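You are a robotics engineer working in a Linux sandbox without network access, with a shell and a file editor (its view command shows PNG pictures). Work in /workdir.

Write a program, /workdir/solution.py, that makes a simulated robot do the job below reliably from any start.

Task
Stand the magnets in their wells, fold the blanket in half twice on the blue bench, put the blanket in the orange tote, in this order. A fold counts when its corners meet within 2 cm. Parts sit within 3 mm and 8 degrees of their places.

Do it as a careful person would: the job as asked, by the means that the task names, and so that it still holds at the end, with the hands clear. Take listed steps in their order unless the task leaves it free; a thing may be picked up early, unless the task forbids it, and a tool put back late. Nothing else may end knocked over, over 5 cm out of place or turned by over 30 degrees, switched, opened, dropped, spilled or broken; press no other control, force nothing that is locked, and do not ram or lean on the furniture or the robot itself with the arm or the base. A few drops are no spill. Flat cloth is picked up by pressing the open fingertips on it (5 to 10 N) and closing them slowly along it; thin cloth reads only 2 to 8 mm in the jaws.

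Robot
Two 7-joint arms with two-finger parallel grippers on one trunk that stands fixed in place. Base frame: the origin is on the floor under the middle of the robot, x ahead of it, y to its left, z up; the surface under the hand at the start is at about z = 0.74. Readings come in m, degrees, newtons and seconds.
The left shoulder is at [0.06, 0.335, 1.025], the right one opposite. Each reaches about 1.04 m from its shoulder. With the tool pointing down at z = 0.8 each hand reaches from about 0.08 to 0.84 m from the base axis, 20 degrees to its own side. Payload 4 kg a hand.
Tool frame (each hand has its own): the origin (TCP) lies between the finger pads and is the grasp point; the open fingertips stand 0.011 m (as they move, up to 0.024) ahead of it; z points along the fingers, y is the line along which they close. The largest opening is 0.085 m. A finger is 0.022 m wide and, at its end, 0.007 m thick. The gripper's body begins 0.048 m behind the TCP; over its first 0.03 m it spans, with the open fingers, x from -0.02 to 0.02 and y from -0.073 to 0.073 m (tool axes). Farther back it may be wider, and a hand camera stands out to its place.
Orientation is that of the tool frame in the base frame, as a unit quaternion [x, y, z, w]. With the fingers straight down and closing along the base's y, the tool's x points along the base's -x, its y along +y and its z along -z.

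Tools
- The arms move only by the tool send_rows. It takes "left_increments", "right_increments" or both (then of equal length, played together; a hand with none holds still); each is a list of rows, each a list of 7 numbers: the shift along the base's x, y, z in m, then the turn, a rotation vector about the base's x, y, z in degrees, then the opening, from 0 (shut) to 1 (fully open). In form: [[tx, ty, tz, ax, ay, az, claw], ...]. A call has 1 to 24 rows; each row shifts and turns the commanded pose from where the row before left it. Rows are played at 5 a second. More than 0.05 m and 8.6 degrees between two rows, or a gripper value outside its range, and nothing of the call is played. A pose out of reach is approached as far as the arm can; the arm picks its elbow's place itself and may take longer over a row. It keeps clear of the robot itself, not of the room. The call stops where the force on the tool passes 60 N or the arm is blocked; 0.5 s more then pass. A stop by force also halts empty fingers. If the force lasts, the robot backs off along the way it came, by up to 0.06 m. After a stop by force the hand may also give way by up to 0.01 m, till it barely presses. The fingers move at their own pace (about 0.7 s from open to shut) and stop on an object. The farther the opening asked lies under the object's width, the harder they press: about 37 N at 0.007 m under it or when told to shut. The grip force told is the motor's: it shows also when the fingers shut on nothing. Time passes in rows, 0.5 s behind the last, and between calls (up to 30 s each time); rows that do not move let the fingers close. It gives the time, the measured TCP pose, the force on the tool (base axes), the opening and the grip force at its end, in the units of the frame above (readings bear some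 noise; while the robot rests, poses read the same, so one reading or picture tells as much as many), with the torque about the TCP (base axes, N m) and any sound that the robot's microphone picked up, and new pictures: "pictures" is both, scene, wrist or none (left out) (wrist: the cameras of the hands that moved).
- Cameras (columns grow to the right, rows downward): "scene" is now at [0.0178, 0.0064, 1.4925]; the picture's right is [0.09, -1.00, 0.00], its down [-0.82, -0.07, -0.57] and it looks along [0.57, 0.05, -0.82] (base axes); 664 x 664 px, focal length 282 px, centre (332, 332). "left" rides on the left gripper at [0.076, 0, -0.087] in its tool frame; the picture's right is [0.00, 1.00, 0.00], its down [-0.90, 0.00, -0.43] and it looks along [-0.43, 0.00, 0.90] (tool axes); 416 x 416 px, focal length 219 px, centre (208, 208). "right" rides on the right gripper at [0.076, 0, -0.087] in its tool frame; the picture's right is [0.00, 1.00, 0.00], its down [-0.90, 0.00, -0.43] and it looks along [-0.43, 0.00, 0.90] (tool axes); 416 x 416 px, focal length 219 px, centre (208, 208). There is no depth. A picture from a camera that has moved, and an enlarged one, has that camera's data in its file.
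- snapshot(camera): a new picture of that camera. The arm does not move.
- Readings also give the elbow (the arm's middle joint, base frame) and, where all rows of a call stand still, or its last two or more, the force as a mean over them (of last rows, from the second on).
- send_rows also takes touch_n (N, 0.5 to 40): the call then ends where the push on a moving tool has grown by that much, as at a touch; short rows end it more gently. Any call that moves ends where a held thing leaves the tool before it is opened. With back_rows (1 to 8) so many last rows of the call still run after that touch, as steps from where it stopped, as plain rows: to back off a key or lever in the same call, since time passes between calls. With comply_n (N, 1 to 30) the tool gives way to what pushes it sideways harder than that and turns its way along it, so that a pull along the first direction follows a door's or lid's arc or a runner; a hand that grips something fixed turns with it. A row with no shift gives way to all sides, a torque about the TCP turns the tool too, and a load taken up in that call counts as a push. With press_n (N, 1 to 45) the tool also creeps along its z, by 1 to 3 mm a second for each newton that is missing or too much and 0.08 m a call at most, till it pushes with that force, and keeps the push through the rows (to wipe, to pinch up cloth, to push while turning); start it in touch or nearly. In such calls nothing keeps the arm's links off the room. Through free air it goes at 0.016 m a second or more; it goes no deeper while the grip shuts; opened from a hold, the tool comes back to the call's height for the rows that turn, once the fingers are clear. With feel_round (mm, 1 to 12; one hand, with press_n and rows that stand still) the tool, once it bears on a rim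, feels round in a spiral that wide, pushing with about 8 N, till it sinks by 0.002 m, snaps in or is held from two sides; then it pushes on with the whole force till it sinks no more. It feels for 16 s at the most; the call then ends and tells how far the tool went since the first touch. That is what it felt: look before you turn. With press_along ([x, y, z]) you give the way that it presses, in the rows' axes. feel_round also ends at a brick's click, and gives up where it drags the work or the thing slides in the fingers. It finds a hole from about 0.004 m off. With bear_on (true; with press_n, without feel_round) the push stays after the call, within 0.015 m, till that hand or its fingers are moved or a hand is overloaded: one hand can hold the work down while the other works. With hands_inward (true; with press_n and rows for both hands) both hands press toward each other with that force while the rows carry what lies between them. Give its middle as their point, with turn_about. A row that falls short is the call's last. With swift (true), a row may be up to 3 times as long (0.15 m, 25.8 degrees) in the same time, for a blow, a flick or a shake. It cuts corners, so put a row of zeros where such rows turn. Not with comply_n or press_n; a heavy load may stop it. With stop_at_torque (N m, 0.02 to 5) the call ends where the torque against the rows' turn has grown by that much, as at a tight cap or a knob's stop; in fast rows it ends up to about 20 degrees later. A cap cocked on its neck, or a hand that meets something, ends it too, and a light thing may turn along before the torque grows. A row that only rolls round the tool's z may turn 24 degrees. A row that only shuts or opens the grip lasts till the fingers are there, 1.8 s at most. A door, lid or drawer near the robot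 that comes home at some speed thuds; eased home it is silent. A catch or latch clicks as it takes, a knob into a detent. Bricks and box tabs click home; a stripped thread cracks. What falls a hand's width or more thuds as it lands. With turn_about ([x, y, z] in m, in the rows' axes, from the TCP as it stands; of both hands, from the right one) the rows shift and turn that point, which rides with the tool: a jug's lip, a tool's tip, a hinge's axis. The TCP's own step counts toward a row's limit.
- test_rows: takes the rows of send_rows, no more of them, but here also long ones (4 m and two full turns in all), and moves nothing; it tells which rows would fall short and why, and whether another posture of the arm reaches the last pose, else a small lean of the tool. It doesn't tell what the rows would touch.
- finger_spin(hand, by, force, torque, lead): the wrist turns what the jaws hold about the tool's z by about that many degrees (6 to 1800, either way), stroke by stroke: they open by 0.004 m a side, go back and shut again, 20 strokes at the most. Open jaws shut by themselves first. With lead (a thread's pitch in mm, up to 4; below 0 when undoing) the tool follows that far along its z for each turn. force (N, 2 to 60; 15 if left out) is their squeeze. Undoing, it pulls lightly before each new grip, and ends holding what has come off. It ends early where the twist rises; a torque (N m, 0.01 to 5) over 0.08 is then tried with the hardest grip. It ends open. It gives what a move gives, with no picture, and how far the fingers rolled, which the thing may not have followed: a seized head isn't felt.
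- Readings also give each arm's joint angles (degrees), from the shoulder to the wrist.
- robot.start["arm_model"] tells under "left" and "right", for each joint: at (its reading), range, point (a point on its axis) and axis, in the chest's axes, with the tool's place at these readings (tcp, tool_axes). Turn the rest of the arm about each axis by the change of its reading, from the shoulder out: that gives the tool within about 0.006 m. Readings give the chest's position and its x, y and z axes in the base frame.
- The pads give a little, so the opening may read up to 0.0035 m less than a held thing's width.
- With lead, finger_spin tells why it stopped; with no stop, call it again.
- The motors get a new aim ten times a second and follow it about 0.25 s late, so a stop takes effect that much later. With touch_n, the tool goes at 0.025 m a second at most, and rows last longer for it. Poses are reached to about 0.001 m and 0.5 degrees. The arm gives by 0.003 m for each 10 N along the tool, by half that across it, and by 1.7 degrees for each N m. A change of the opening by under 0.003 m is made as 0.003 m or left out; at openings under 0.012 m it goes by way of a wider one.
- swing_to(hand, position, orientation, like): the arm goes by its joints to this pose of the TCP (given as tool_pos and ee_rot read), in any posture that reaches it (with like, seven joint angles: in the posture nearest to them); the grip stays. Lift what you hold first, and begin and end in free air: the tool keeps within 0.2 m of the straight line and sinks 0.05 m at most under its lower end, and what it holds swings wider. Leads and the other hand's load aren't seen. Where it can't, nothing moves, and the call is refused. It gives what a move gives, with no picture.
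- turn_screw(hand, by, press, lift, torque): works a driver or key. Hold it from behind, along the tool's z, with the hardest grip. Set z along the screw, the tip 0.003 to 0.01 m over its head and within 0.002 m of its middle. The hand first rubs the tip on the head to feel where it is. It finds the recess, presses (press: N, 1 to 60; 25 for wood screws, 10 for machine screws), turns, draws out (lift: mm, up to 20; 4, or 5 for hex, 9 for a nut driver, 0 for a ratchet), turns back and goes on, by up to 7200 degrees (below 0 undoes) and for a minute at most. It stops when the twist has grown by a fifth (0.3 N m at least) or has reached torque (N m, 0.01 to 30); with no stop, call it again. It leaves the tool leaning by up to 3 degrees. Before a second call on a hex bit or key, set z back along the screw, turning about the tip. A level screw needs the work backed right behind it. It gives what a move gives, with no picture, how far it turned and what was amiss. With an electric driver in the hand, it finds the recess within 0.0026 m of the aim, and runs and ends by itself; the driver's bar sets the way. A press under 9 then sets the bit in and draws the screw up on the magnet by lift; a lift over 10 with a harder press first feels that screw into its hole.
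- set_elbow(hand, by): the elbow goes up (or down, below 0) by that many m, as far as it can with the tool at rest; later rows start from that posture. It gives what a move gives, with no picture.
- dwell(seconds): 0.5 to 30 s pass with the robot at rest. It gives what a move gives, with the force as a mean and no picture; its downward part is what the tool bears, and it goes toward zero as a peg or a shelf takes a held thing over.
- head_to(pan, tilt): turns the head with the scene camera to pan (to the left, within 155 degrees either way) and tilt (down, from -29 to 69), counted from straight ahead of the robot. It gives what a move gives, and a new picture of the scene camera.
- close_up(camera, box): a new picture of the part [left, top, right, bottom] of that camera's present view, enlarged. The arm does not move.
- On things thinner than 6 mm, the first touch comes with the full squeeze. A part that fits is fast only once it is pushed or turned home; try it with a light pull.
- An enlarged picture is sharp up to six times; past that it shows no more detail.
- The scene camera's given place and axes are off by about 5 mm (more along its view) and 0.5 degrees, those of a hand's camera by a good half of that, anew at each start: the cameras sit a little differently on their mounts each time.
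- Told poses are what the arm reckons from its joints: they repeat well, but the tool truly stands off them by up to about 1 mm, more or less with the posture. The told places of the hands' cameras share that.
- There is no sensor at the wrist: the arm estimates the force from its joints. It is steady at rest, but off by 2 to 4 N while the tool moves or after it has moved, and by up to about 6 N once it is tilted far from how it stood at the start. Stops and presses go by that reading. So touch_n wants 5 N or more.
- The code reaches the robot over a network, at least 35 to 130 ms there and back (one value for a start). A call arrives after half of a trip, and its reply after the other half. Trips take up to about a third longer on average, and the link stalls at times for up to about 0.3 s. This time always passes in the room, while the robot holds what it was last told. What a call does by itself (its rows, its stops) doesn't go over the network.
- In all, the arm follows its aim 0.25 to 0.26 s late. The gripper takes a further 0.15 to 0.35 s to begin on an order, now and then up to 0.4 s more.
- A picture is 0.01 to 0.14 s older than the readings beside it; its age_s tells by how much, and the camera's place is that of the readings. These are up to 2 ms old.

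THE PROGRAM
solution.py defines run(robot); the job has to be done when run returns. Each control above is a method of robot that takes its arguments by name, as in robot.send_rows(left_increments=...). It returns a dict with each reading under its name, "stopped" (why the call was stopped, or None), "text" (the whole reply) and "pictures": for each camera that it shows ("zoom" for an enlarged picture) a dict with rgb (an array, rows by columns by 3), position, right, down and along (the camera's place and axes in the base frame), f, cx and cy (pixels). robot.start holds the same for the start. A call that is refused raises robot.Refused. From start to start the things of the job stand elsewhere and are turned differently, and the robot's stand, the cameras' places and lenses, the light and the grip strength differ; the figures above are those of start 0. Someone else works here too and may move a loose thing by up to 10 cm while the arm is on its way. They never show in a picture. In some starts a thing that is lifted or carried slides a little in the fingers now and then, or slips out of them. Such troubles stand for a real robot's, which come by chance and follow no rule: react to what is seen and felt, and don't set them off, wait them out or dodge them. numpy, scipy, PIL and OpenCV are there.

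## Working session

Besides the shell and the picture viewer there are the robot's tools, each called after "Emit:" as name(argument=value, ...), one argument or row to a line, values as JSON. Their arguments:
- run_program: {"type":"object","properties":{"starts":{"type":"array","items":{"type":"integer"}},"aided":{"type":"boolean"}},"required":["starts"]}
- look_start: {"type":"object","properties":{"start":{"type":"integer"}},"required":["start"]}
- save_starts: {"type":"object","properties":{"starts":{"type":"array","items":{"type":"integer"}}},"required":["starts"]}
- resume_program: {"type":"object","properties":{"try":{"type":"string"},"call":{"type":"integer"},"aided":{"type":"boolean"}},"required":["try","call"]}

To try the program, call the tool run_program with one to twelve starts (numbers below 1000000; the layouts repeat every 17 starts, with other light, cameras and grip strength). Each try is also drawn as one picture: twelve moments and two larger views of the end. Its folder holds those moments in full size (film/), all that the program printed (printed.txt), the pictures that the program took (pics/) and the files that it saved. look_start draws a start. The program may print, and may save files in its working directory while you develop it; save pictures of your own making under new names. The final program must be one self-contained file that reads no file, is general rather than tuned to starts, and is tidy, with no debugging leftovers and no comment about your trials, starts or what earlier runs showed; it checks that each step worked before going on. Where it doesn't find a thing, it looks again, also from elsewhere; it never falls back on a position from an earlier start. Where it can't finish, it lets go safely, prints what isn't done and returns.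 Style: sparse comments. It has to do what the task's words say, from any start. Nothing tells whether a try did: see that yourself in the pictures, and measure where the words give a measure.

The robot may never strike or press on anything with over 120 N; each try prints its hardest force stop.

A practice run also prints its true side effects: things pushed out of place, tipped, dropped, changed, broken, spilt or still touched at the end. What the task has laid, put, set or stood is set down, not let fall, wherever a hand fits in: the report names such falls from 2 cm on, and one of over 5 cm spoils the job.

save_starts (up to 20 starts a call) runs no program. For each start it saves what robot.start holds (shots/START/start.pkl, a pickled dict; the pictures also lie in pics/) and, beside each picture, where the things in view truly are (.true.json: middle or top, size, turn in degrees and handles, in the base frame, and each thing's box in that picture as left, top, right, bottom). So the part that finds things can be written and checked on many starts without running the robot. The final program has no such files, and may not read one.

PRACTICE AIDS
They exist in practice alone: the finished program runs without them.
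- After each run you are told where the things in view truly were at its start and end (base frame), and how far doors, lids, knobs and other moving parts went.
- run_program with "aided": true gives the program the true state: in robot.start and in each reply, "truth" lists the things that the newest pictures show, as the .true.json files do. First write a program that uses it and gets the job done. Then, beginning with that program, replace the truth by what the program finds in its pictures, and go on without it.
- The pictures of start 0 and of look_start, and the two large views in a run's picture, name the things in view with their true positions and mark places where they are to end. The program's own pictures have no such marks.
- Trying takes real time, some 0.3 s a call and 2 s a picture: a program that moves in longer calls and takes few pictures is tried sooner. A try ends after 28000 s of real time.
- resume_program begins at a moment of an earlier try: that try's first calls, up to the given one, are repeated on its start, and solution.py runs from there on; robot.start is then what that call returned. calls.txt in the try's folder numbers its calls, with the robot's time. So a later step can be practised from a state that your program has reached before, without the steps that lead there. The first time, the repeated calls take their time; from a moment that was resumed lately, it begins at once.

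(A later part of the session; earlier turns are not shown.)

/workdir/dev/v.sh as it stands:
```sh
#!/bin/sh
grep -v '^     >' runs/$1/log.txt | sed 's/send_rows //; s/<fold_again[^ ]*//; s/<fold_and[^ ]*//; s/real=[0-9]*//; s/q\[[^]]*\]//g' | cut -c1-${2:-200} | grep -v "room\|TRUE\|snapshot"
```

```bash
cd /workdir && P=runs/089_start53/pics && python3 dev/mont.py v/a.png 4 400 $P/121_zoom.png $P/123_left.png $P/123_right.png $P/131_right.png $P/132_right.png $P/133_right.png $P/135_scene.png $P/136_right.png $P/136_scene.png $P/143_right.png $P/144_right.png $P/145_zoom.png; dev/v.sh 089_start53 220 | tail -50; cat dev/t33.py dev/t30.py dev/t31.py dev/dbg.py dev/resume.py build.sh var.sh
```

```text
[28] reach t=258.7  scene+right+left | l [0.4345 0.6652 1.06  ] F[2.9, -0.5, -1.1] gap 0.0851 g0.0  | r [ 0.5579 -0.2771  1.0598] F[0.1, 1.6, -0.3] gap 0.0851 g0.0 
[30] close_up zoom t=None  zoom
## RES fold2 [[6, 0, -3], [0, 3, 2], [-5, 6, 1], [0, -9, -2]] worst 16 mid [418, 338, 744] [0.0851, 0.0851] 0.768 0.26
[31] reach<view_at<overlook<survey_tote<put_away t=261.2  right | r [ 0.59   -0.0905  1.0973] F[1.6, -0.5, -0.7] gap 0.0851 g0.0 
## shift right None [0.9668 1.     0.9966]
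## tote [ 0.6187 -0.0656  0.74  ] 0.19563528895378113 0.34480956196784973 0.22782260179519653 True
[32] reach<view_at<overlook<inspect<measure t=264.6  right+left | l [0.5076 0.2281 0.9948] F[1.7, -0.4, -0.6] gap 0.0851 g0.0  | r [ 0.5567 -0.2771  1.0594] F[1.6, -0.3, -1.2] gap 0.0851 g0.1 
## shift left None [0.995  1.     0.9773]
## size [-1.513  14.4041] [4.9249 1.5823] [1.0157 3.3697 0.827  1.2049] [0.6541 0.3184 0.419  0.3389 0.6334 0.1407 0.3828 0.167 ]
[33] reach<take_packet<put_away t=267.9   | l [0.6239 0.181  0.8103] F[1.4, -3.2, -0.6] gap 0.0851 g0.0  | r [0.5063 0.1178 0.878 ] F[1.2, -0.1, 1.1] gap 0.0851 g0.2 
[34] gather<take_packet<put_away t=269.4   | l [0.623  0.1815 0.7401] F[1.7, -1.3, -0.6] gap 0.0621 g0.1 
     c [[0.423, 0.338, 0.741], [0.417, 0.339, 0.747], [0.412, 0.343, 0.745], [0.418, 0.329, 0.742]] open 0.26 top 0.768
[35] stroke<gather<take_packet<put_away t=270.8   | l [0.625  0.1816 0.7359] F[-1.2, -0.8, 7.8] gap 0.0633 g2.8 
     c [[0.424, 0.337, 0.741], [0.417, 0.337, 0.747], [0.412, 0.342, 0.745], [0.418, 0.328, 0.742]] open 0.26 top 0.768
[36] stroke<gather<take_packet<put_away t=273.0   | l [0.6276 0.1986 0.7428] F[1.1, -2.9, 8.3] gap 0.0163 g4.6 
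     c [[0.427, 0.332, 0.741], [0.419, 0.329, 0.746], [0.416, 0.338, 0.744], [0.422, 0.324, 0.742]] open 0.23 top 0.768
## pinch [(0.0163, 8.3)]
[37] lift<take_packet<put_away t=274.5   | l [0.6272 0.1996 0.7426] F[0.9, -3.6, 6.4] gap 0.006 g20.0 
     c [[0.426, 0.332, 0.741], [0.418, 0.328, 0.746], [0.414, 0.337, 0.744], [0.421, 0.323, 0.742]] open 0.23 top 0.768
## lifted [(0.006, 20.0)]
[38] lift<take_packet<put_away t=275.5   | l [0.6256 0.2013 0.7617] F[-1.5, -2.7, -1.3] gap 0.006 g19.6 
     c [[0.424, 0.332, 0.741], [0.415, 0.328, 0.746], [0.412, 0.337, 0.744], [0.419, 0.324, 0.742]] open 0.23 top 0.781
## lifted [(0.006, 19.6)]
[39] take_packet<put_away t=277.6  scene+right+left | l [0.6131 0.2159 0.8102] F[1.2, -2.1, -2.3] gap 0.006 g18.7  | r [0.5057 0.1171 0.8767] F[2.3, -1.1, 1.5] gap 0.06 g0.0 
     c [[0.426, 0.333, 0.741], [0.418, 0.33, 0.746], [0.415, 0.338, 0.745], [0.421, 0.324, 0.742]] open 0.21 top 0.831
[40] take_packet<put_away t=280.6  scene+right | r [0.5177 0.2274 0.7699] F[0.0, 1.0, 1.3] gap 0.06 g0.1 
     c [[0.427, 0.333, 0.741], [0.419, 0.33, 0.746], [0.415, 0.338, 0.745], [0.421, 0.324, 0.742]] open 0.21 top 0.831
[41] take_packet<put_away t=283.0  scene+right+left | l [0.6256 0.1999 0.7889] F[-0.4, -2.9, -1.7] gap 0.006 g19.1  | r [0.5156 0.2027 0.7703] F[5.0, 3.4, 0.7] gap 0.0129 g28.5 
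     c [[0.431, 0.333, 0.741], [0.423, 0.331, 0.746], [0.42, 0.339, 0.745], [0.425, 0.325, 0.742]] open 0.22 top 0.809
## pinch 0.006 0.0129 [0.5156 0.2027 0.7703]
[42] grip<take_packet<put_away t=284.4   | l [0.6273 0.2015 0.7895] F[1.2, -2.5, -1.8] gap 0.06 g0.2 
     c [[0.428, 0.33, 0.741], [0.419, 0.325, 0.745], [0.417, 0.338, 0.744], [0.423, 0.323, 0.742]] open 0.23 top 0.797
[43] take_packet<put_away t=288.7  scene+left | l [0.4352 0.6656 1.0608] F[3.4, -0.4, -0.5] gap 0.06 g0.0 
     c [[0.428, 0.33, 0.741], [0.419, 0.325, 0.745], [0.417, 0.338, 0.744], [0.423, 0.322, 0.742]] open 0.23 top 0.797
[44] put_away t=294.4  scene+right | r [ 0.6465 -0.0925  0.7664] F[-0.1, 1.3, 1.5] gap 0.0039 g4.3 
     c [[0.534, 0.021, 0.745], [0.528, 0.009, 0.749], [0.524, 0.025, 0.751], [0.531, 0.012, 0.745]] open 0.23 top 0.797
## follow [0.06, 0.0039]
[45] put_away t=295.6   | r [ 0.6462 -0.1006  0.7701] F[0.9, 0.2, -1.9] gap 0.04 g0.0 
     c [[0.534, 0.021, 0.745], [0.528, 0.009, 0.749], [0.524, 0.025, 0.751], [0.53, 0.013, 0.745]] open 0.25 top 0.792
[46] put_away t=298.3   | r [ 0.6468 -0.1524  0.8641] F[-0.3, 0.6, -0.9] gap 0.04 g0.1 
     c [[0.534, 0.022, 0.745], [0.528, 0.01, 0.749], [0.524, 0.026, 0.751], [0.53, 0.014, 0.745]] open 0.25 top 0.785
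[47] rise<reach<view_at<overlook<inspect t=299.8   | r [ 0.6469 -0.1527  0.8792] F[0.2, 1.4, -0.4] gap 0.0851 g0.1 
[48] reach<view_at<overlook<inspect<measure t=301.0   | l [0.4354 0.6652 1.0605] F[3.3, -0.5, -0.6] gap 0.0851 g0.1 
[49] swing_to swing<reach<view_at<overlook<inspect t=310.7   | r [ 0.5566 -0.2766  1.0602] F[-0.5, 1.7, -1.1] gap 0.0851 g0.0 
[50] reach<view_at<overlook<inspect<measure t=312.9  right | r [ 0.6155 -0.0904  0.9632] F[0.1, 0.0, 2.1] gap 0.0851 g0.1 
## shift right None [0.9668 1.     0.9966]
## size [  4.4002 -21.8847] [ 2.0892 10.1353] [1.2334 1.5654 1.4779 2.346 ] [ 0.7604  0.0471  0.5192  0.0295  0.7685 -0.1288  0.554  -0.1513]
[51] reach t=315.4  scene+right | r [ 0.5563 -0.2772  1.0608] F[1.2, 0.3, 0.6] gap 0.0851 g0.1 
[52] close_up zoom t=None  zoom
## RES tote [[5, 4, -3], [-2, -8, 1], [-4, 8, 3], [1, -4, -3]] worst 17 mid [529, 18, 748] [0.0851, 0.0851] 0.785 0.25

def run(robot):
    robot = Spy(robot)
    try:
        arms, bench = resumed(robot, (0.62, -0.065))
        b = Blanket(arms, bench, 0.0275)
        arms.reach({}, 'both')
        q = pose([0.555, 0.44, TOP], -90, 0)
        arms.reach({'left': moved(q, 0.05 * UP)})
        arms.go('left', moved(q, -0.008 * UP))
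        press = dict(press_n=6, press_along=[0, 0, -1])
        arms.play({'left': [[0] * 6 + [1]] * 3 + [[0, 0.012, 0, 0, 0, 0, 1]] * 6}, **press)
        arms.rise('left')
        arms.reach({}, 'both')
        mid = robot.corners().mean(0) + [0.115, 0, 0]
        f = b.fold_again(Frame(at(mid, TOP), 0.0))
        arms.reach({}, 'both')
        zoom(robot, arms, f.origin)
        state(robot, arms, 'RES fold2', f)
        b.put_away(f)
        arms.reach({}, 'both')
        zoom(robot, arms, b.place().origin, 0.2)
        state(robot, arms, 'RES tote', f)
    except Exception:
        print(_tb.format_exc())

_run = run
_measure = Blanket.measure
def _m(self, f, length, width, z=TOP + 0.002):
    self.whereabouts = f.box(length + 0.08, width + 0.08)
    _inspect = self.inspect
    def insp(points, z=TOP + 0.002):
        o = _inspect(points, z)
        if width < 0.2:
            for a in (-1, 1):
                self.arms.enlarge(o.view, Frame(f(a * length / 2), f.az).box(0.05, width + 0.04))
        return o
    self.inspect = insp
    try:
        return _measure(self, f, length, width, z)
    finally:
        del self.inspect
Blanket.measure = _m
def run(robot):
    robot = Spy(robot); robot.cap = KKK
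    try:
        _run(robot)
    except Exception:
        print(_tb.format_exc())
        robot.cap = 1e9
        robot.snapshot(camera='scene')

def run(robot):
    robot = Spy(robot); robot.cap = KKK
    try:
        arms = Arms(robot)
        for hand in HANDS: arms.swing(hand, arms.rest_pose(hand))
        for hand in HANDS: arms.look(hand)
        tote = survey_tote(arms, sight_tote(arms))[0]
        b = Blanket(arms, survey_bench(arms, tote), 0.0275)
        n = int(robot.start['pictures']['scene']['rgb'].sum())
        for k in range(9):
            b.variant = [(0.03, 0.012), (0.036, 0.036, 0.012)][(n + k) % 2]
            corners = b.unfold()
            print('STAGE flat', arms.now['time'])
            try:
                corners, sign = b.fold_once(corners)
                print('STAGE half', arms.now['time'])
                packet = b.fold_again(corners, sign)
                g = Frame(packet.origin, packet.az + 90 - 90 * sign)
                state(robot, arms, 'RES fold2', g)
                b.measure = lambda f, l, w, z=TOP + 0.002: Blanket.inspect(b, f.box(l + 0.08, w + 0.08), z).corners(f.az)[0]
                f = b.take_packet(packet, sign)
                b.take_along(trail(packet, sign, SHORT / 2, ROLL, 0.04, drag=0.1))
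                b.sweep_off(0.03 * sign * f.ahead, 0.035, 0.02)
                state(robot, arms, 'RES again', g)
                b.put_away(packet, sign)
                state(robot, arms, 'RES tote', g)
                print('STAGE done', arms.now['time'])
                return
            except Setback as setback:
                print('SETBACK', setback, arms.now['time'])
                b.put_down()
            b.__dict__.pop('measure', None)
    except Exception:
        print(_tb.format_exc())
        robot.cap = 1e9
        robot.snapshot(camera='scene')


import time as _time, traceback as _tb, builtins as _bi, json as _json
np.set_printoptions(precision=4, suppress=True, linewidth=220, legacy='1.25')
_LOG = open('log.txt', 'w', buffering=1)
def print(*a):
    _LOG.write('## ' + ' '.join(map(str, a)) + '\n')
    if a[0] in ('size', 'follow', 'pinch', 'stretch', 'tail', 'flap', 'found') and _SPY and 'blanket' in _SPY[0].truth:
        c = _SPY[0].corners(); d = [int(1000 * norm(c[i] - c[j])) for i, j in ((0, 1), (1, 2), (2, 3), (3, 0), (0, 2), (1, 3))]
        rel = np.round(1000 * (c - c.mean(0))).astype(int).tolist() if max(d) < 80 else np.round(1000 * (c - [0, 0, TOP])).astype(int).tolist()
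        _LOG.write(f'##      TRUE {d} {rel} top {_SPY[0].truth["blanket"]["top_z"]}\n')
_SPY = []

class Spy:
    def __init__(s, robot):
        _SPY.append(s); s.r = robot; s.start = robot.start; s.Refused = robot.Refused; s.n = 0; s.truth = {}; s.note(robot.start); s.t0 = _time.time(); s.last = None; s.cap = 1e9; s.t = 0
    def note(s, r):
        for t in r.get('truth') or []: s.truth[t['name']] = t
    def corners(s): return np.array(s.truth['blanket']['own_corners'])
    def __getattr__(s, name):
        def f(**k):
            if s.t > s.cap: raise TimeoutError('cap')
            r = getattr(s.r, name)(**k); s.n += 1; s.note(r); s.t = r.get('time') or s.t
            who = '<'.join(x.name for x in _tb.extract_stack()[::-1] if x.name not in ('f', 'call', 'play', 'glide', 'go', '<module>', 'run', '_run_code', '_run_module_as_main', '_run_module_code', 'run_path', '<listcomp>', '<dictcomp>'))
            who = '<'.join(who.split('<')[:5])
            line = f'[{s.n}] {name} {who} t={r.get("time")} real={_time.time()-s.t0:.0f} {"+".join(r.get("pictures") or {})}'
            if 'time' in r:
                for h in HANDS:
                    if h + '_increments' in k or k.get('hand') == h:
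                        tip = np.array(r[h + '_tool_pos']) + Rotation.from_quat(r[h + '_ee_rot']).apply([0, 0, TIP])
                        line += f' | {h[0]} {tip} F{r[h+"_ft_force"]} gap {r[h+"_finger_gap"]} g{r[h+"_grasp_force"]} q{np.round(r[h+"_joint angles"]).astype(int)}'
            _LOG.write(line + '\n')
            for l in r['text'].split('\n'):
                if not l.startswith(('left_', 'right_', 'time', 'chest', 'head pan', 'left joints', 'right joints', 'taken', 'stops so far')): _LOG.write('     > ' + l[:200] + '\n')
            if 'blanket' in s.truth and s.truth['blanket']['own_corners'] != s.last:
                s.last = s.truth['blanket']['own_corners']
                _LOG.write(f'     c {s.last} open {s.truth["blanket"]["lies_open"]} top {s.truth["blanket"]["top_z"]}\n')
            return r
        return f


def resumed(robot, centre=(0.52, -0.265), az=0.0, claw=1.0):
    arms = Arms.__new__(Arms); arms.robot = robot; arms.now = robot.start; arms.claw = {h: claw for h in HANDS}; arms.gain = {}; arms.shift = {}
    tote = Tote.__new__(Tote); Frame.__init__(tote, np.array([*centre, TOP]), az); tote.length, tote.width = 0.345, 0.228
    bench = Bench.__new__(Bench); bench.tote = tote
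    bench.cells = cells = grid(tote(0.1, 0.4), Bench.RADIUS, Bench.CELL)
    u, v = tote.local(cells)
    bench.space = np.minimum.reduce([u + 0.21, 0.42 - u, v + 0.21, 0.71 - v]); bench.clutter = np.maximum(0.71 - v, 0)
    bench.heap = tote(0.05, 0.42); bench.front = Frame(tote(-0.21, 0.3), az); bench.ahead = bench.front.ahead; bench.depth = 0.63
    spots = cells[::3, ::3].reshape(-1, 3)
    bench.spots = spots[(bench.room(spots) > 0.012) & (norm(spots - bench.heap) < 0.55)]
    bench.middle = bench.spots[bench.room(bench.spots).argmax()]
    arms.focus = bench.middle
    return arms, bench

mm = lambda x: np.round(1000 * np.array(x)).astype(int).tolist()
def state(robot, arms, name, g):
    c = robot.corners(); d = c - c.mean(0)
    print(name, mm(np.c_[d @ g.ahead, d @ g.left, d[:, 2]]), 'worst', mm(max(norm(p - q) for p in c for q in c)), 'mid', mm(c.mean(0)), [arms.gap(h) for h in HANDS], robot.truth['blanket']['top_z'], robot.truth['blanket']['lies_open'])

def zoom(robot, arms, point, size=0.16):
    view = View(robot.snapshot(camera='scene')['pictures']['scene']) if not hasattr(arms, 'sv') else arms.sv
    arms.sv = view
    px = view.pixel(point); r = view.f * size / norm(point - view.place)
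    robot.close_up(camera='scene', box=[int(px[0] - r), int(px[1] - r), int(px[0] + r), int(px[1] + r)])
#!/bin/sh
cat dev/core.py dev/room.py dev/magnets.py dev/cloth.py dev/main.py dev/dbg.py dev/resume.py ${1:-dev/t1.py} > solution.py && python3 -m py_compile solution.py
#!/bin/sh
sed "s/KKK/$2/" $1 > /tmp/var.py && ./build.sh /tmp/var.py; date
```

View /workdir/v/a.png

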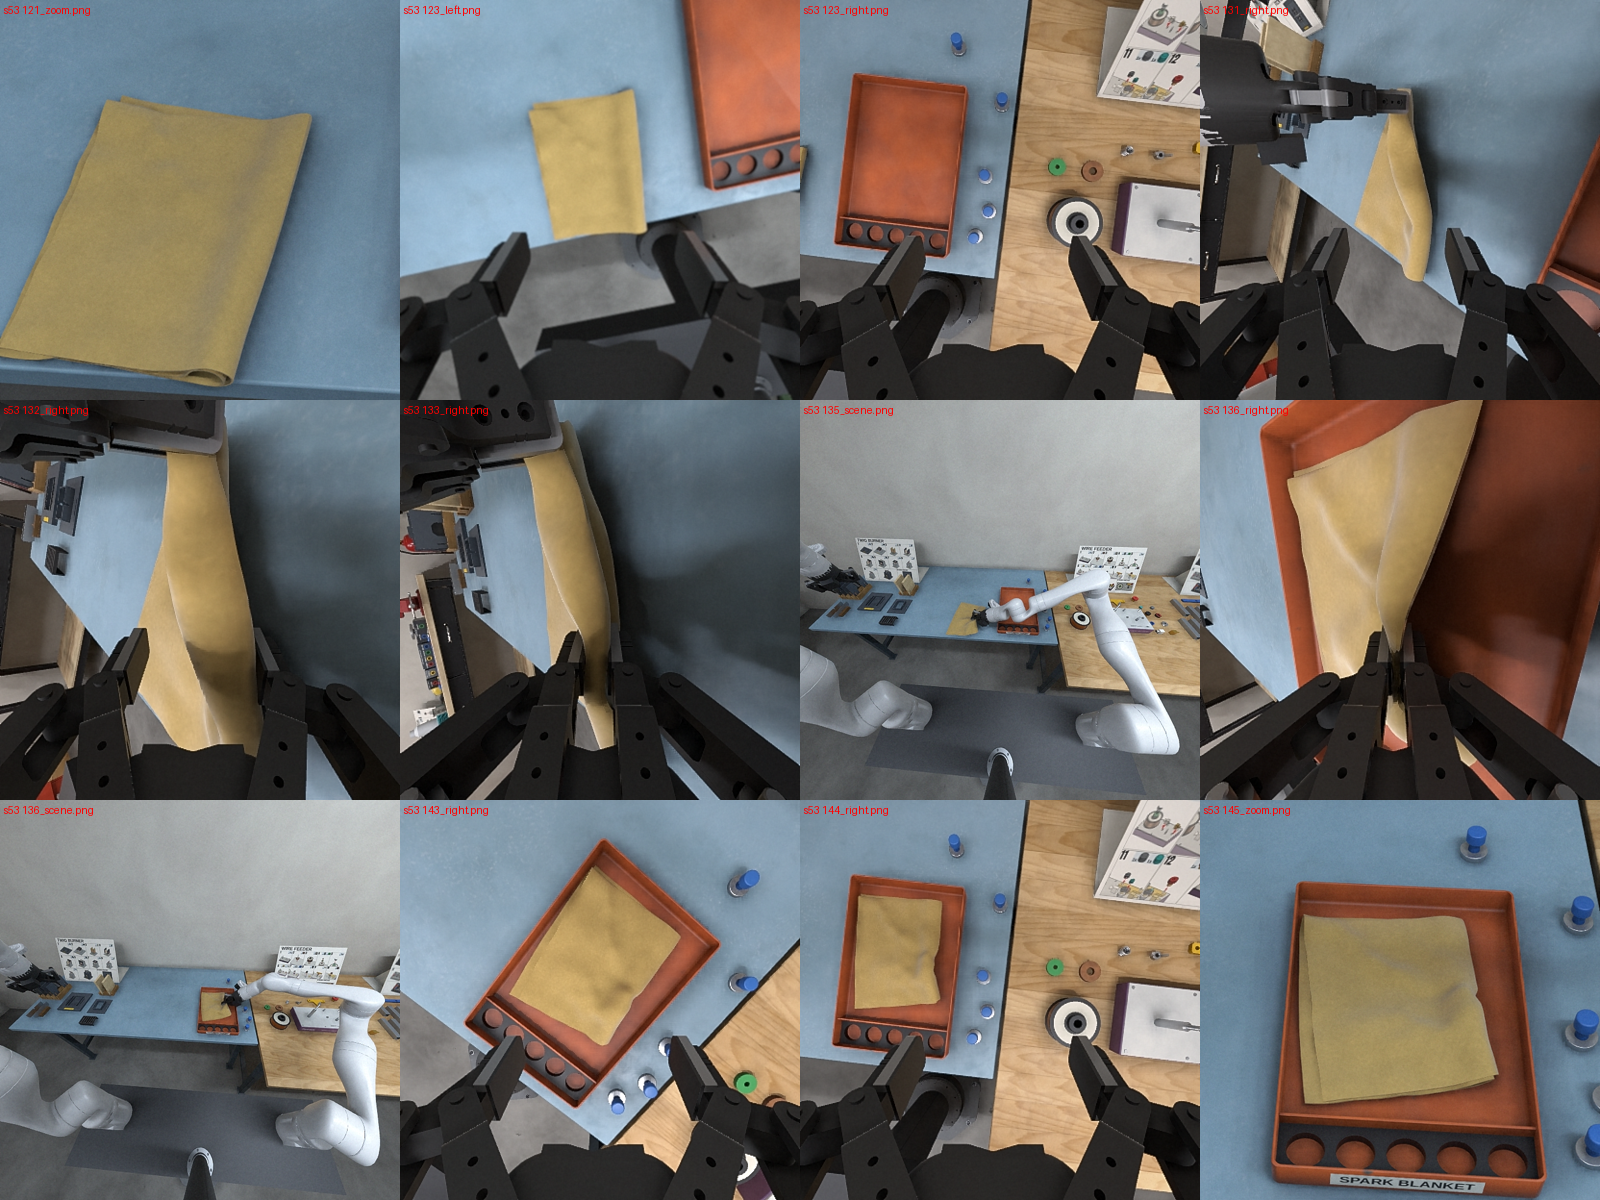

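```bash
cd /workdir && for s in 68 69 70 71 73 74 75 77 80 82 83 84; do echo "== $s (layout $((s%17)))"; grep -E '^## (STAGE|SETBACK|setback)' runs/082_start$s/log.txt | sed 's/^## //' | awk '{printf "%s; ", $0} END {print ""}' | cut -c1-1100; done; cat dev/v.sh dev/lg.sh
```

```text
== 68 (layout 0)
STAGE magnets 145.4; STAGE rough 291.7; STAGE rough 387.0; STAGE spread 423.9; SETBACK a hand did not get to its place 445.6; SETBACK the blanket is not in view 492.5; SETBACK the blanket is not in view 510.6; STAGE rough 686.5; SETBACK the arms would meet 690.3; SETBACK the arms would meet 694.8; SETBACK the blanket slipped out 749.0; 
== 69 (layout 1)
STAGE magnets 154.7; STAGE rough 251.0; STAGE spread 286.5; STAGE flat 290.1; STAGE half 318.9; STAGE quarter 369.6; STAGE done 415.4; 
== 70 (layout 2)
STAGE magnets 159.0; SETBACK could not pick up the blanket 177.3; STAGE rough 278.5; STAGE spread 323.8; STAGE spread 360.7; STAGE spread 393.7; STAGE spread 429.3; STAGE spread 464.5; STAGE flat 468.4; STAGE half 503.7; STAGE quarter 564.5; STAGE done 598.7; 
== 71 (layout 3)
setback a hand did not get to its place; STAGE magnets 214.9; STAGE rough 311.1; STAGE spread 347.2; STAGE spread 384.4; STAGE flat 388.6; STAGE half 416.3; SETBACK could not roll up the crease 430.3; STAGE quarter 490.5; STAGE done 528.2; 
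== 73 (layout 5)
setback missed the magnet; STAGE magnets 171.1; STAGE rough 266.0; STAGE spread 302.4; STAGE spread 348.4; STAGE flat 353.9; STAGE half 383.7; SETBACK could not roll up the crease 398.7; STAGE quarter 458.6; STAGE done 490.2; 
== 74 (layout 6)
STAGE magnets 147.6; STAGE rough 251.6; STAGE rough 345.6; STAGE spread 382.1; SETBACK the blanket slipped out 409.9; STAGE rough 576.4; SETBACK could not pinch the trailing end 666.2; SETBACK could not pinch the trailing end 744.3; 
== 75 (layout 7)
STAGE magnets 149.4; STAGE rough 254.8; STAGE spread 287.6; STAGE rough 384.6; STAGE spread 427.3; STAGE spread 468.9; STAGE flat 474.1; STAGE half 505.2; STAGE quarter 556.5; STAGE done 599.7; 
== 77 (layout 9)
setback a hand did not get to its place; setback a hand did not get to its place; STAGE magnets 193.6; STAGE rough 296.2; STAGE spread 328.6; STAGE flat 333.2; STAGE half 370.1; STAGE quarter 423.9; STAGE done 457.1; 
== 80 (layout 12)
STAGE magnets 149.2; STAGE rough 246.1; STAGE spread 279.9; STAGE spread 317.1; STAGE spread 372.2; STAGE flat 376.8; STAGE half 413.9; STAGE quarter 464.7; STAGE done 508.1; 
== 82 (layout 14)
setback the magnet slipped out; STAGE magnets 165.0; STAGE rough 263.9; STAGE spread 306.2; STAGE flat 311.0; STAGE half 344.1; STAGE quarter 393.6; STAGE done 439.5; 
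== 83 (layout 15)
STAGE magnets 154.2; STAGE rough 260.0; STAGE rough 359.8; STAGE spread 404.7; STAGE spread 442.7; STAGE spread 485.1; SETBACK a hand did not get to its place 525.6; STAGE rough 677.6; STAGE flat 681.3; STAGE half 712.5; STAGE quarter 777.0; 
== 84 (layout 16)
setback missed the magnet; setback a hand did not get to its place; setback the magnet slipped out; setback something is in the way of the fingers; setback something is in the way of the fingers; setback something is in the way of the fingers; setback something is in the way of the fingers; setback something is in the way of the fingers; setback something is in the way of the fingers; setback something is in the way of the fingers; setback something is in the way of the fingers; setback something is in the way of the fingers; setback something is in the way of the fingers; setback something is in the way of the fingers; setback something is in the way of the fingers; setback something is in the way of the fingers; setback something is in the way of the fingers; setback something is in the way of the fingers; 
#!/bin/sh
grep -v '^     >' runs/$1/log.txt | sed 's/send_rows //; s/<fold_again[^ ]*//; s/<fold_and[^ ]*//; s/real=[0-9]*//; s/q\[[^]]*\]//g' | cut -c1-${2:-200} | grep -v "room\|TRUE\|snapshot"
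#!/bin/sh
cut -c1-${3:-260} runs/$1/log.txt | grep -v '^     > \(  \|pict\|[0-9.]* times\)' | grep -v 'snapshot\|close_up\|^     c' | tail -n ${2:-30}
```

```bash
cd /workdir && cat dev/room.py dev/magnets.py
```

```text
# ---------------------------------------------------------------- the tote and the bench

RIM, FLOOR = 0.032, 0.004


class Tote(Frame):
    """The tote's middle and long axis, as one view shows them."""

    def __init__(self, view, az):
        orange = view.orange()
        ring = next(iter(rings(ndimage.binary_dilation(orange, iterations=3))), None)
        if ring is None:
            raise Setback('the tote is not in view')
        ring = cv2.convexHull(np.concatenate(rings(orange & filled(ring, orange))))[:, 0]
        rim = view.ground(ring, TOP + RIM)
        centre, size, turn = cv2.minAreaRect(rim[:, :2].astype(np.float32))
        self.width, self.length = sorted(size)
        if not 0.12 < self.width < self.length < 0.6:
            raise Setback('the tote is not in view')
        turn += 90 * (size[0] < size[1])
        super().__init__(np.r_[centre, TOP], az + wrap(2 * (turn - az)) / 2)
        fullness = cv2.contourArea(rim[:, :2].astype(np.float32)) / (self.width * self.length)
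        self.whole = view.shows(rim, 3).all() and ring[:, 1].max() < 0.81 * len(view.rgb) and fullness > 0.93

    def outside(self, points):
        """How far points lie outside the rim."""
        ahead, left = self.local(points)
        return np.maximum(abs(ahead) - self.length / 2, abs(left) - self.width / 2)

    def row(self, end):
        """Points on the strip across one end of the tote."""
        return self.shifted(end * (self.length / 2 - 0.03), RIM / 2).box(0.05, self.width)

    def divider(self, wells):
        """Where along the tote the wall behind the row of wells stands, given where that is."""
        return 2 * wells - math.copysign(self.length / 2, wells)


def sight_tote(arms):
    """The tote as the scene camera shows it."""
    view = arms.look('scene')
    pan = float(heading(view.axes[2]))
    for turn in (35, -35, 70, -70, 0):
        try:
            return Tote(view, pan)
        except Setback:
            view = arms.look('scene', arms.call('head_to', pan=pan + turn, tilt=50))
    raise Setback('the tote was not found')


def survey_tote(arms, tote):
    """The tote and a view of it from above."""
    for margin in (0.07, 0.12, 0.18, 0.12):
        view = arms.overlook(tote.shifted(0, RIM).box(tote.length + margin, tote.width + margin))
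        try:
            tote = Tote(view, tote.az)
        except Setback:
            arms.reach({})
            tote = sight_tote(arms)
            continue
        print('tote', tote.origin, tote.az, tote.length, tote.width, tote.whole)
        if tote.whole:
            return tote, view
    raise Setback('got no clear view of the tote')


class Bench:
    """A map of the blue bench: its near edge, the blanket's place, and the room round that."""
    CELL, RADIUS = 0.005, 0.9

    def __init__(self, views, centre, tote):
        self.tote = tote
        self.cells = cells = grid(at(centre, TOP), self.RADIUS, self.CELL)
        blue = ndimage.binary_opening(np.any([v.sample(v.pale_blue(), cells) > 0.5 for v in views], 0), iterations=2)
        if not blue.any():
            raise Setback('the bench is not in view')
        ring = rings(ndimage.binary_closing(blue, iterations=4))[0]
        hull = filled(cv2.convexHull(ring), blue)
        yellow = np.any([v.sample(v.yellow(), cells) > 0.5 for v in views], 0) & hull & ~blue
        heap = next(iter(rings(ndimage.binary_opening(yellow, iterations=2))), None)
        if heap is None:
            raise Setback('the blanket is not in view')
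        heap = filled(heap, blue)
        self.heap = cells[heap].mean(0)
        free = (blue | ndimage.binary_dilation(heap, iterations=4)) & hull
        free = ~ndimage.binary_opening(~free, iterations=2, border_value=1) | (tote.outside(cells) < 0.03) & hull
        self.space = self.CELL * (ndimage.distance_transform_edt(free) - ndimage.distance_transform_edt(~free) - 2)
        self.clutter = self.CELL * ndimage.distance_transform_edt(~ndimage.binary_opening(hull & ~free, iterations=3))
        self.front = self.near_edge(ring)
        self.ahead = self.front.ahead
        self.depth = self.front.local(cells[hull])[0].max()
        spots = cells[::3, ::3].reshape(-1, 3)
        self.spots = spots[(self.room(spots) > 0.012) & (norm(spots - self.heap) < 0.55)]
        self.middle = self.spots[self.room(self.spots).argmax()]

    def near_edge(self, ring):
        rim = self.cells[ring[:, 1], ring[:, 0]]
        corners = cv2.approxPolyDP(cv2.convexHull(ring), 3, True)[:, 0]
        corners = self.cells[corners[:, 1], corners[:, 0]]
        sides = [line(a, b) for a, b in zip(corners, np.roll(corners, 1, 0))]
        sides = [Frame(f.origin, f.az + 180 * (f.local(self.heap)[0] < 0)) for f in sides]
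        f = max(sides, key=lambda f: (f.origin @ f.ahead > 0) * (abs(f.local(rim)[0]) < 0.015).sum())
        ahead, left = f.local(rim[abs(f.local(rim)[0]) < 0.02])
        slope, offset = np.polyfit(left, ahead, 1)
        return Frame(f(offset + 2 * self.CELL), wrap(f.az - math.degrees(slope)))

    def read(self, field, points):
        index = (points[..., :2] - self.cells[0, 0, :2]) / self.CELL
        values = ndimage.map_coordinates(field, index.reshape(-1, 2).T, order=1, mode='nearest')
        return values.reshape(index.shape[:-1])

    def room(self, points):
        """How far points lie from anything that is not free bench."""
        return np.minimum(self.read(self.space, points), self.tote.outside(points))

    def crowding(self, points):
        """A cost for cloth that is drawn along close by the tote or other things."""
        return (np.maximum(0.07 - np.minimum(self.read(self.clutter, points), self.tote.outside(points)), 0).max(0) / 0.025) ** 2

    def headroom(self, centres, radii):
        """How far some balls keep from what stands on the bench and from the wall behind it."""
        outside = self.tote.outside(centres)
        floor = np.where(abs(outside) < 0.7 * radii + 0.004, RIM + 0.004, (outside < 0) * 0.008)
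        wall = self.depth - 0.05 - self.front.local(centres)[0]
        floor = np.where(self.read(self.clutter, centres) < radii + 0.01, np.where(wall < 0.22, 0.3, 0.13), floor)
        return (np.minimum(centres[..., 2] - TOP - floor, wall) - radii).min(-1)

    def edge(self, margin):
        """Frames along the near edge that have free bench to both sides."""
        along = self.front.local(self.heap)[1] + np.arange(-0.5, 0.5, 0.01)[:, None]
        room = np.min([self.room(self.front(a, along + s * margin)) for a in (0.04, 0.14, 0.24) for s in (-1, 0, 1)], 0)
        along = along[room >= min(room.max(), 0.004)]
        return Frame(self.front(0, along), np.full(len(along), self.front.az))


def line(left, right):
    return Frame((left + right) / 2, heading(left - right) - 90)


def survey_bench(arms, tote):
    """Maps the bench from the head and both hands; the head turns for more views if need be."""
    reply = arms.reach({}, pictures='both')
    views = [arms.look(camera, reply) for camera in ('scene', *HANDS)]
    for turn in (35, -35, 0):
        with contextlib.suppress(Setback):
            bench = Bench(views, arms.focus, tote)
            arms.focus = bench.middle
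            return bench
        views.append(arms.look('scene', arms.call('head_to', pan=float(heading(tote.origin)) + turn, tilt=50)))
    raise Setback('the blanket was not found on the blue bench')


# ---------------------------------------------------------------- the magnets

KNOB, KNOB_LEVEL, WELL, WELL_DEPTH, WELL_LEVEL = 0.011, 0.029, 0.017, 0.01, 0.011
CARRY = 0.047


def knobs(view, level=KNOB_LEVEL):
    return [p for p in view.patches(view.deep_blue(), TOP + level) if 0.55 * KNOB < p.radius < 1.7 * KNOB]


def wells(view):
    red = view.r - (view.g + view.b) / 2
    floors = (view.r > 1.2 * view.g) & (red > 15) & (red > 0.45 * ndimage.maximum_filter(red, 7))
    return [p for p in view.patches(floors, TOP + WELL_LEVEL) if 0.75 * WELL < p.radius < 1.2 * WELL and p.roundness > 0.75]


def apart(a, b):
    return norm((a - b)[..., :2])


def nearest(patches, point):
    best = min(patches, key=lambda p: apart(p.middle, point), default=None)
    if best is None or apart(best.middle, point) > 0.02:
        raise Setback('a magnet or a well is not where it was seen')
    return best


def lying_way(knob):
    """The way from the stem to the knob of a magnet that lies on its side."""
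    spread = knob.points - knob.middle
    along, across = np.linalg.svd(spread, full_matrices=False)[2][:2]
    return along * np.sign((spread @ along) @ (spread @ across) ** 2)


def gripping(point, az, tilt, foot):
    """The pose in which the fingertips hold the knob of a magnet that stands at a point."""
    q = pose(at(point, TOP + foot + KNOB_LEVEL), az, tilt)
    return moved(q, 0.011 * axes(q)[2])


def peering(point, az, tilt):
    """A pose from which the hand's camera looks steeply down on a point, past the fingers."""
    q = pose(at(point, TOP + 0.075), az, np.minimum(tilt, 30))
    x, _, z = axes(q)
    slant = np.radians(np.clip(0, q[..., 4:5] - 20, q[..., 4:5] + 8))
    return moved(q, at(0.111 * z - 0.076 * x, 0) - 0.15 * np.tan(slant) * way(q[..., 3]))


class Magnets:
    def __init__(self, arms, tote):
        self.arms, self.tote = arms, tote
        self.seats, self.count, self.end = [], 1, 0

    def loose(self, view):
        """The magnets in view that have not been stood in a well."""
        return [p.middle for p in knobs(view) if self.tote.outside(p.middle) < 0.25
                and all(apart(p.middle, self.tote(*seat)) > 0.02 for seat in self.seats)]

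    def survey(self):
        """The loose magnets and the empty wells; the row of wells gets a second look if it is not all accounted for."""
        arms = self.arms
        self.tote, view = survey_tote(arms, self.tote)
        self.end = self.end or min((-1, 1), key=lambda end: view.sample(view.r, self.tote.row(end)).mean())
        row = self.tote.row(self.end)
        close = arms.enlarge(view, row)
        for last in (False, True):
            seen = [p.middle for p in knobs(close, FLOOR + KNOB_LEVEL)]
            seats = [seat for seat in self.seats if any(apart(p, self.tote(*seat)) < 0.015 for p in seen)]
            empty = [p.middle for p in wells(close) if self.tote.outside(p.middle) < -WELL]
            print('survey', len(seats), len(empty), len(self.loose(view)), [round(1000 * min(apart(p, self.tote(*seat)) for p in seen + [UP])) for seat in self.seats])
            if last or len(seats) == len(self.seats) and len(seats + empty) >= max(self.count, len(seats + self.loose(view))):
                break
            close = arms.overlook(row)
        self.seats, self.count = seats, max(self.count, len(seats + empty))
        return self.loose(view), empty

    def search(self):
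        """Looks for loose magnets all round the tote."""
        for ahead, left in ((0.2, 0), (-0.25, 0), (0, -0.25), (0, 0.3), (0.25, -0.2), (0.25, 0.3)):
            view = self.arms.overlook(Frame(self.tote(ahead, left), self.tote.az).box(0.3, 0.3))
            loose = [p for p in self.loose(view) if self.tote.outside(p) > 0]
            if loose:
                return loose
        return []

    def foot(self, magnet):
        return FLOOR * (self.tote.outside(magnet) < 0)

    def effort(self, hand, q):
        idle = OTHER[hand]
        return (strain(hand, q) + straightness(hand, q) + (wrap(q[..., 3] - outward(hand, q)) / 250) ** 2
                + 5 * (clearance({hand: q, idle: self.arms.rest_pose(idle)}) < 0.08))

    def plan(self, magnet, well, others):
        """The hand, its tilt, and its headings at the magnet and at the well."""
        tote, tilts = self.tote, np.arange(-25, 41, 5)
        picks = gripping(magnet, (tote.az + np.arange(0, 360, 15))[:, None], tilts, 0)
        drops = gripping(well, (tote.az + np.arange(0, 360, 90))[:, None], tilts, FLOOR)
        x, y, z = (a[..., None, :] for a in axes(picks))
        edges = np.array(list(itertools.product((-0.011, 0, 0.011), (-0.028, -0.018, 0.018, 0.028), (0, 0.02))))
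        fingers = picks[..., None, :3] + edges[:, :1] * x + edges[:, 1:2] * y - edges[:, 2:] * z
        divider = abs(tote.local(fingers)[0] - tote.divider(tote.local(well)[0])) + np.maximum(tote.outside(fingers), 0)
        room = np.min([abs(tote.outside(fingers)), divider, *(apart(fingers, p) - KNOB for p in others)], 0).min(-1)
        plans = []
        for h in HANDS:
            pick_cost, drop_cost = (self.effort(h, q) + strain(h, peering(p, q[..., 3], tilts))
                                    for q, p in ((picks, magnet), (drops, well)))
            pick_cost += (np.maximum(0.012 - room, 0) / 0.008) ** 2
            drop_cost[1::2] += 0.15
            cost = pick_cost.min(0) + drop_cost.min(0) + (tilts / 45) ** 2
            i = cost.argmin()
            plans.append((cost[i], h, tilts[i], picks[pick_cost[:, i].argmin(), i, 3], drops[drop_cost[:, i].argmin(), i, 3]))
        print('plan', min(plans))
        return min(plans)[1:]

    def calibrate(self, hand):
        for spot in (self.tote(0.1, 0.25), self.tote(0.05), self.tote(0, 0.2), self.tote(0.3, 0.2)):
            if hand not in self.arms.shift:
                self.arms.view_at(hand, easiest(hand, at(spot, TOP + 0.1) - 0.03 * way(outward(hand, spot)), tilts=(0, 70))[0])

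    def carry(self, hand, *points, **options):
        self.arms.go(hand, *points, **options)
        if not self.arms.holds(hand):
            raise Setback('the magnet slipped out')

    def grasp(self, hand, q):
        """Comes down round the knob and grips it."""
        arms = self.arms
        arms.go(hand, moved(q, 0.045 * UP), moved(q, 0.028 * UP))
        arms.go(hand, q, step=0.005, ease=False, touch_n=8)
        if arms.tip(hand)[2] > q[2] + 0.011:
            raise Setback('something is in the way of the fingers')
        arms.grip([hand], 0)
        print('miss', q[:3] - arms.tip(hand), arms.gap(hand))
        if not KNOB < arms.gap(hand) < 2.4 * KNOB:
            raise Setback('missed the magnet')

    def lower(self, hand, q):
        """Comes down toward a pose until the magnet bears on something; gives the height that is left."""
        self.carry(hand, moved(q, -0.008 * UP), step=0.0025, ease=False, touch_n=7)
        return self.arms.tip(hand)[2] - q[2]

    def bring(self, hand, q, up=0.02):
        """Carries the magnet over the tote's rim, and down to just above a pose."""
        here = self.arms.pose(hand)
        z = max(here[2], q[2] + CARRY - FLOOR)
        self.carry(hand, moved(here, (z - here[2]) * UP), moved(q, (z - q[2]) * UP), step=0.035)
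        self.carry(hand, moved(q, up * UP), step=0.005, ease=False, touch_n=8)

    def set_upright(self, hand, view, magnet):
        """Lays a tipped magnet out on the tote's floor, where there is room to turn it onto its base."""
        arms, foot = self.arms, self.foot(magnet)
        knob = nearest(knobs(view, foot + KNOB), magnet)
        axis = lying_way(knob)
        flips, tilts = np.array([0, 180])[:, None, None], np.arange(0, 31, 10)[:, None]
        ways = self.tote.az + np.arange(0, 360, 15)
        spots = self.tote(0, 0, FLOOR) + 0.06 * way(ways)
        start = pose(at(knob.middle + 0.004 * axis, TOP + foot + 0.004), heading(axis) + flips, tilts)
        start[..., 2] += KNOB * np.sin(np.radians(tilts))
        rest = pose(spots, ways + flips, tilts)
        rest[..., 2] = start[..., 2] - foot + FLOOR
        under, over = pose(spots + 0.006 * UP, ways, -25), pose(spots + 0.03 * UP, ways, 55)
        cost = sum(self.effort(hand, q) for q in (start, rest, under, over)) + (tilts / 30) ** 2
        i, j, k = np.unravel_index(cost.argmin(), cost.shape)
        print('upright', cost.min(), knob.middle, axis, start[i, j, 0], rest[i, j, k])
        arms.claw[hand] = 0.04 / STROKE
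        self.grasp(hand, start[i, j, 0])
        self.bring(hand, rest[i, j, k], 0.008)
        self.lower(hand, rest[i, j, k])
        arms.grip([hand], 0.04)
        arms.rise(hand, z=TOP + 0.06)
        knob = nearest(knobs(arms.view_from(hand, peering(spots[k], ways[k], 0), rest=2), FLOOR + KNOB), spots[k])
        axis = lying_way(knob)
        self.grasp(hand, pose(at(knob.middle + 0.002 * axis, under[k, 2]), heading(axis), -25))
        self.bring(hand, over[k], 0.014)
        self.lower(hand, over[k])
        arms.grip([hand], 0.045)

    def insert(self, hand, q):
        """Lowers the held magnet into a well, trying round the aim if it lands on the rim."""
        self.bring(hand, q, WELL_DEPTH + 0.005)
        for offset in (np.zeros(3), *0.0017 * way(q[3] + np.array([0, 180, 60, 240, 120, 300]))):
            if offset.any():
                self.carry(hand, moved(self.arms.pose(hand), 0.004 * UP), moved(q, offset + (WELL_DEPTH + 0.005) * UP))
            height = self.lower(hand, moved(q, offset))
            print('height', height, q[:3] - self.arms.tip(hand))
            if height < 0.7 * WELL_DEPTH:
                return
        raise Setback('the magnet did not go into its well')

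    def move(self, magnet, well, others):
        """Looks closely at the well and at the magnet, and brings the one into the other."""
        arms, foot = self.arms, self.foot(magnet)
        hand, tilt, pick_az, drop_az = self.plan(magnet, well, others)
        self.calibrate(hand)
        arms.reach({hand: moved(peering(well, drop_az, tilt), 0.04 * UP)})
        arms.claw[hand] = (0.031 if foot else 0.036) / STROKE
        grip = None
        try:
            if well is not magnet:
                well = nearest(wells(arms.view_from(hand, peering(well, drop_az, tilt), rest=2)), well).middle
            view = arms.view_from(hand, peering(magnet, pick_az, tilt), rest=2)
            knob = nearest(knobs(view, foot + KNOB_LEVEL), magnet)
            print('knob', knob.middle, knob.radius, knob.roundness, 'well', well)
            if knob.roundness < 0.84:
                return self.set_upright(hand, view, knob.middle)
            q = gripping(knob.middle, pick_az, tilt, foot)
            self.grasp(hand, q)
            grip = arms.pose(hand)
            ahead = (q - grip)[:3] @ way(pick_az)
            if well is magnet:
                grip = pose(self.tote(0, 0, grip[2] - TOP), pick_az, tilt)
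                raise Setback('a magnet covers the last well')
            self.insert(hand, gripping(well - ahead * way(drop_az), drop_az, tilt, FLOOR + grip[2] - q[2]))
            self.seats.append(self.tote.local(well))
        except Setback as setback:
            print('setback', setback)
            if arms.holds(hand):
                grip = pose(self.tote(0, 0, 0.03), *arms.pose(hand)[3:]) if grip is None else grip
                self.bring(hand, grip, 0.012)
                self.lower(hand, moved(grip, -0.015 * UP))
        finally:
            arms.grip([hand], max(0.031, arms.gap(hand)))
            arms.rise(hand, z=TOP + 0.08)

    def stand(self):
        """Stands magnets in the wells until all are full."""
        for _ in range(20):
            loose, empty = self.survey()
            empty = empty or [p for p in loose if self.tote.outside(p) < 0]
            if len(self.seats) >= self.count and not empty:
                return
            loose = loose or self.search()
            if not loose or not empty:
                break
            magnet = min(loose, key=self.tote.outside)
            others = [p for p in loose if p is not magnet] + [self.tote(*seat) for seat in self.seats]
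            with contextlib.suppress(Setback):
                self.move(magnet, max(empty, key=lambda p: apart(p, magnet)), others)
        raise Setback('not every well has its magnet')

    def check(self):
        self.survey()
        if len(self.seats) < self.count:
            raise Setback('a magnet has left its well')

    def bed(self):
        """Where along the tote the middle of its large compartment lies."""
        wells = np.mean(self.seats, 0)[0]
        return (self.tote.divider(wells) - math.copysign(self.tote.length / 2, wells)) / 2
```

```bash
cd /workdir && f(){ grep -E '^## ' runs/082_start$1/log.txt | sed 's/^## //' | awk '/STAGE magnets/{p=1} p' | grep -vE '^(room|shift|lifted|pinch|shed|follow|  +TRUE)' | cut -c1-170; }; f 68 | head -120
```

```text
STAGE magnets 145.4
rough [(203.5, 'left', 7.507890930278819), (1.0, 'right', 0.007890930278819042)]
found 0.0 (0.3287511467933655, 0.17768065631389618)
tail (0.19146566316877195, -0.0768895518123535) 3.600345744933236 True 20.890482149213007 [48.6082 40.      0.    ]
tail (0.0625377736487575, -0.10446435182437473) 18.70781305530744 True 0.04157229121122686 [63.7157 40.      0.    ]
stretch 0.4762086538086322
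tail (0.012298762576417842, 0.030768469271573895) -0.007890930278833252 True 0.0 [-45.  10.   0.]
stretch 0.5630645130096157
flap [(array([ 0.117, -0.07 ]), True, 0.384), (array([ 0.117, -0.07 ]), True, 0.384), (array([ 0.256, -0.211]), False, 0.484), (array([ 0.117, -0.07 ]), True, 0.384), (ar
stretch 0.41362707690482453
STAGE rough 291.7
found 0.0 (0.4699767529964447, 0.36594343185424805)
hem 0.355 0.088 0.18 0.219 False 88.39534281544553 [0.6076 0.0403 0.74  ]
hem 0.355 0.103 0.22 0.25 False -182.37804793148914 [0.7494 0.1654 0.74  ]
tail (0.017307456656777815, -0.015236305626961617) 6.3280866579669635 False 0.011956126733437987 [66.336 25.     0.   ]
stretch 0.5082843368793174
flap [(array([ 0.143, -0.098]), True, 0.372), (array([0.086, 0.09 ]), True, 0.256), (array([ 0.144, -0.099]), True, 0.373), (array([0.086, 0.09 ]), True, 0.256), (array([
stretch 0.39258293227659136
STAGE rough 387.0
found 0.0 (0.28517308831214905, 0.46876323223114014)
hem 0.355 0.088 0.98 0.162 True -253.51074121154522 [0.6105 0.1029 0.74  ]
spreading [7.6, 102.3, 4.9]
STAGE spread 423.9
found 0.011964107676969093 (0.31180498003959656, 0.47548845410346985)
size [-57.2668   9.2103] [-63.3804 -68.7   ] [10.2578  1.7803  0.8232  2.4726] [ 4.7875  8.8232  8.0295 11.1377] [0.34018713, 0.91665965] [0.4551 0.3769 0.8724 0.359  0.4
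hem 0.355 0.061 1.16 0.029 True -1.9365544861751403 [0.4532 0.2306 0.74  ]
spreading [97.5, 55.2, 96.4]
hem 0.475 0.014 0.36 0.026 False 87.97725943196019 [0.679  0.0746 0.74  ]
spreading [7.3, 80.0, 5.4]
SETBACK a hand did not get to its place 445.6
found 0.0 (0.1728397160768509, 0.19539661705493927)
SETBACK the blanket is not in view 492.5
SETBACK the blanket is not in view 510.6
tail (0.3417134932780462, 0.03747729227415378) -17.438913249080507 False 228.01982464190957 [57.569 40.     0.   ]
tail (0.11987733567828604, 0.10629593615057155) -39.82373558888578 True 0.01239598951995803 [50.1842 35.      0.    ]
stretch 0.19614374498804318
tail (0.20596336879726182, -0.04084830846258741) 33.127913531744916 True 0.0 [-11.8642  15.       0.    ]
stretch 0.46334896771909195
tail (0.0861344647696246, 0.0466756718429443) -8.64715140865924 False 0.052434348246585334 [51.3607 30.      0.    ]
stretch 0.5171304427300333
flap [(array([0.108, 0.079]), False, 0.25), (array([0.095, 0.098]), True, 0.247), (array([ 0.295, -0.241]), False, 0.491), (array([0.095, 0.098]), True, 0.247), (array([0
stretch 0.2958624567590147
short [5.0, 5.2, 3.3]
STAGE rough 686.5
found 0.0 (0.34506741166114807, 0.42296910285949707)
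size [-162.1897  -37.1404] [ -2.1163 -49.1677] [ 2.9999  0.9343 14.7094  1.6161] [ 3.5693  2.8956 15.5251 10.6197] [0.035503466, 0.62822765] [0.6333 0.5376 0.9232 0.4201 
hem 0.355 0.016 0.04 0.037 False -27.074252973358583 [0.5581 0.3871 0.74  ]
spreading [880.4, 47.9, 878.0]
hem 0.475 0.056 0.07 0.025 True 74.70047081375324 [0.6856 0.1745 0.74  ]
spreading [29.7, 295.1, 27.8]
SETBACK the arms would meet 690.3
found 0.0 (0.3446723222732544, 0.42244458198547363)
size [-163.0242  -36.925 ] [ -2.369  -48.7115] [ 3.0571  1.2134 14.7436  1.6796] [ 2.8706  3.963  14.9818 11.2096] [0.02476471, 0.6789572] [0.6341 0.5392 0.9229 0.4212 0.
hem 0.355 0.018 0.03 0.048 False -26.942888523949733 [0.5588 0.3879 0.74  ]
spreading [884.7, 48.1, 882.3]
hem 0.475 0.057 0.09 0.036 True 74.57193649916721 [0.6853 0.1759 0.74  ]
spreading [28.3, 298.3, 26.3]
hem 0.355 0.051 1.3 0.09 False -186.65406046087173 [0.9097 0.2711 0.74  ]
SETBACK the arms would meet 694.8
found 0.0 (0.34500011801719666, 0.4228361248970032)
size [-162.0301  -37.1233] [ -2.2312 -49.2244] [ 3.7008  1.0613 14.4102  1.6499] [ 2.9716  2.4045 15.3674 10.6263] [0.031578287, 0.6891808] [0.6332 0.5385 0.923  0.4204 0
hem 0.355 0.016 0.04 0.045 False -26.983804240147585 [0.5574 0.3872 0.74  ]
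spreading [877.0, 47.9, 874.6]
hem 0.475 0.057 0.09 0.036 True 74.65923291998624 [0.6849 0.1756 0.74  ]
spreading [27.5, 294.8, 25.6]
hem 0.355 0.05 1.32 0.072 False -186.7555827497294 [0.9092 0.2714 0.74  ]
tail (0.13818419418562358, -0.10709388193062082) 3.418239214616534 False 1.544667431762623 [48.4261 40.      0.    ]
stretch 0.5909875326663723
SETBACK the blanket slipped out 749.0
tail (0.04104735827677862, -0.06761763926228839) 15.823496013235314 True 0.0686704383537154 [60.8314 30.      0.    ]
stretch 0.5449882888046411
flap [(array([ 0.107, -0.042]), True, 0.355), (array([ 0.107, -0.042]), True, 0.355), (array([ 0.115, -0.047]), False, 0.356), (array([ 0.107, -0.042]), True, 0.355), (ar
Traceback (most recent call last):
```

```bash
cd /workdir && cat dev/pics.py dev/mont.py; for s in 68 74 83 70 75; do echo $s; python3 dev/pics.py 082_start$s 'inspect<find' ; done
```

```text
"""usage: pics.py RUN pattern -> picture files taken by calls whose log line matches"""
import re,sys,glob
def pics(d,pat):
    files=sorted(glob.glob(d+'/pics/*.png')); nums=sorted({int(f.split('/')[-1][:3]) for f in files})[1:]
    out=[];k=0
    for l in open(d+'/log.txt'):
        m=re.match(r'\[(\d+)\] (\w+) (\S+) t=\S+ real=\d+ ([a-z+]+)',l)
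        if m:
            if re.search(pat,l): out+=[f for f in files if int(f.split('/')[-1][:3])==nums[k]]
            k+=1
    return out
if __name__=='__main__':
    for d in sorted(glob.glob('runs/%s_start*'%sys.argv[1]),key=lambda d:int(d.split('start')[1])): print(*pics(d,sys.argv[2]))
import sys
from PIL import Image, ImageDraw
def mont(files, out, cols=4, size=480):
    rows=(len(files)+cols-1)//cols
    W=Image.new('RGB',(cols*size,rows*size))
    for i,f in enumerate(files):
        im=Image.open(f).convert('RGB'); im.thumbnail((size,size)) if max(im.size)>size else None
        k=size/max(im.size); im=im.resize((int(im.size[0]*k),int(im.size[1]*k)),Image.LANCZOS)
        ImageDraw.Draw(im).text((4,4),(f.split('/')[1][4:].replace('start','s')+' ' if f.startswith('runs') else '')+f.split('/')[-1],fill='red')
        W.paste(im,((i%cols)*size,(i//cols)*size))
    W.save(out)
if __name__=='__main__':
    mont(sys.argv[4:],sys.argv[1],int(sys.argv[2]),int(sys.argv[3]))
68
74
83
70
75
```

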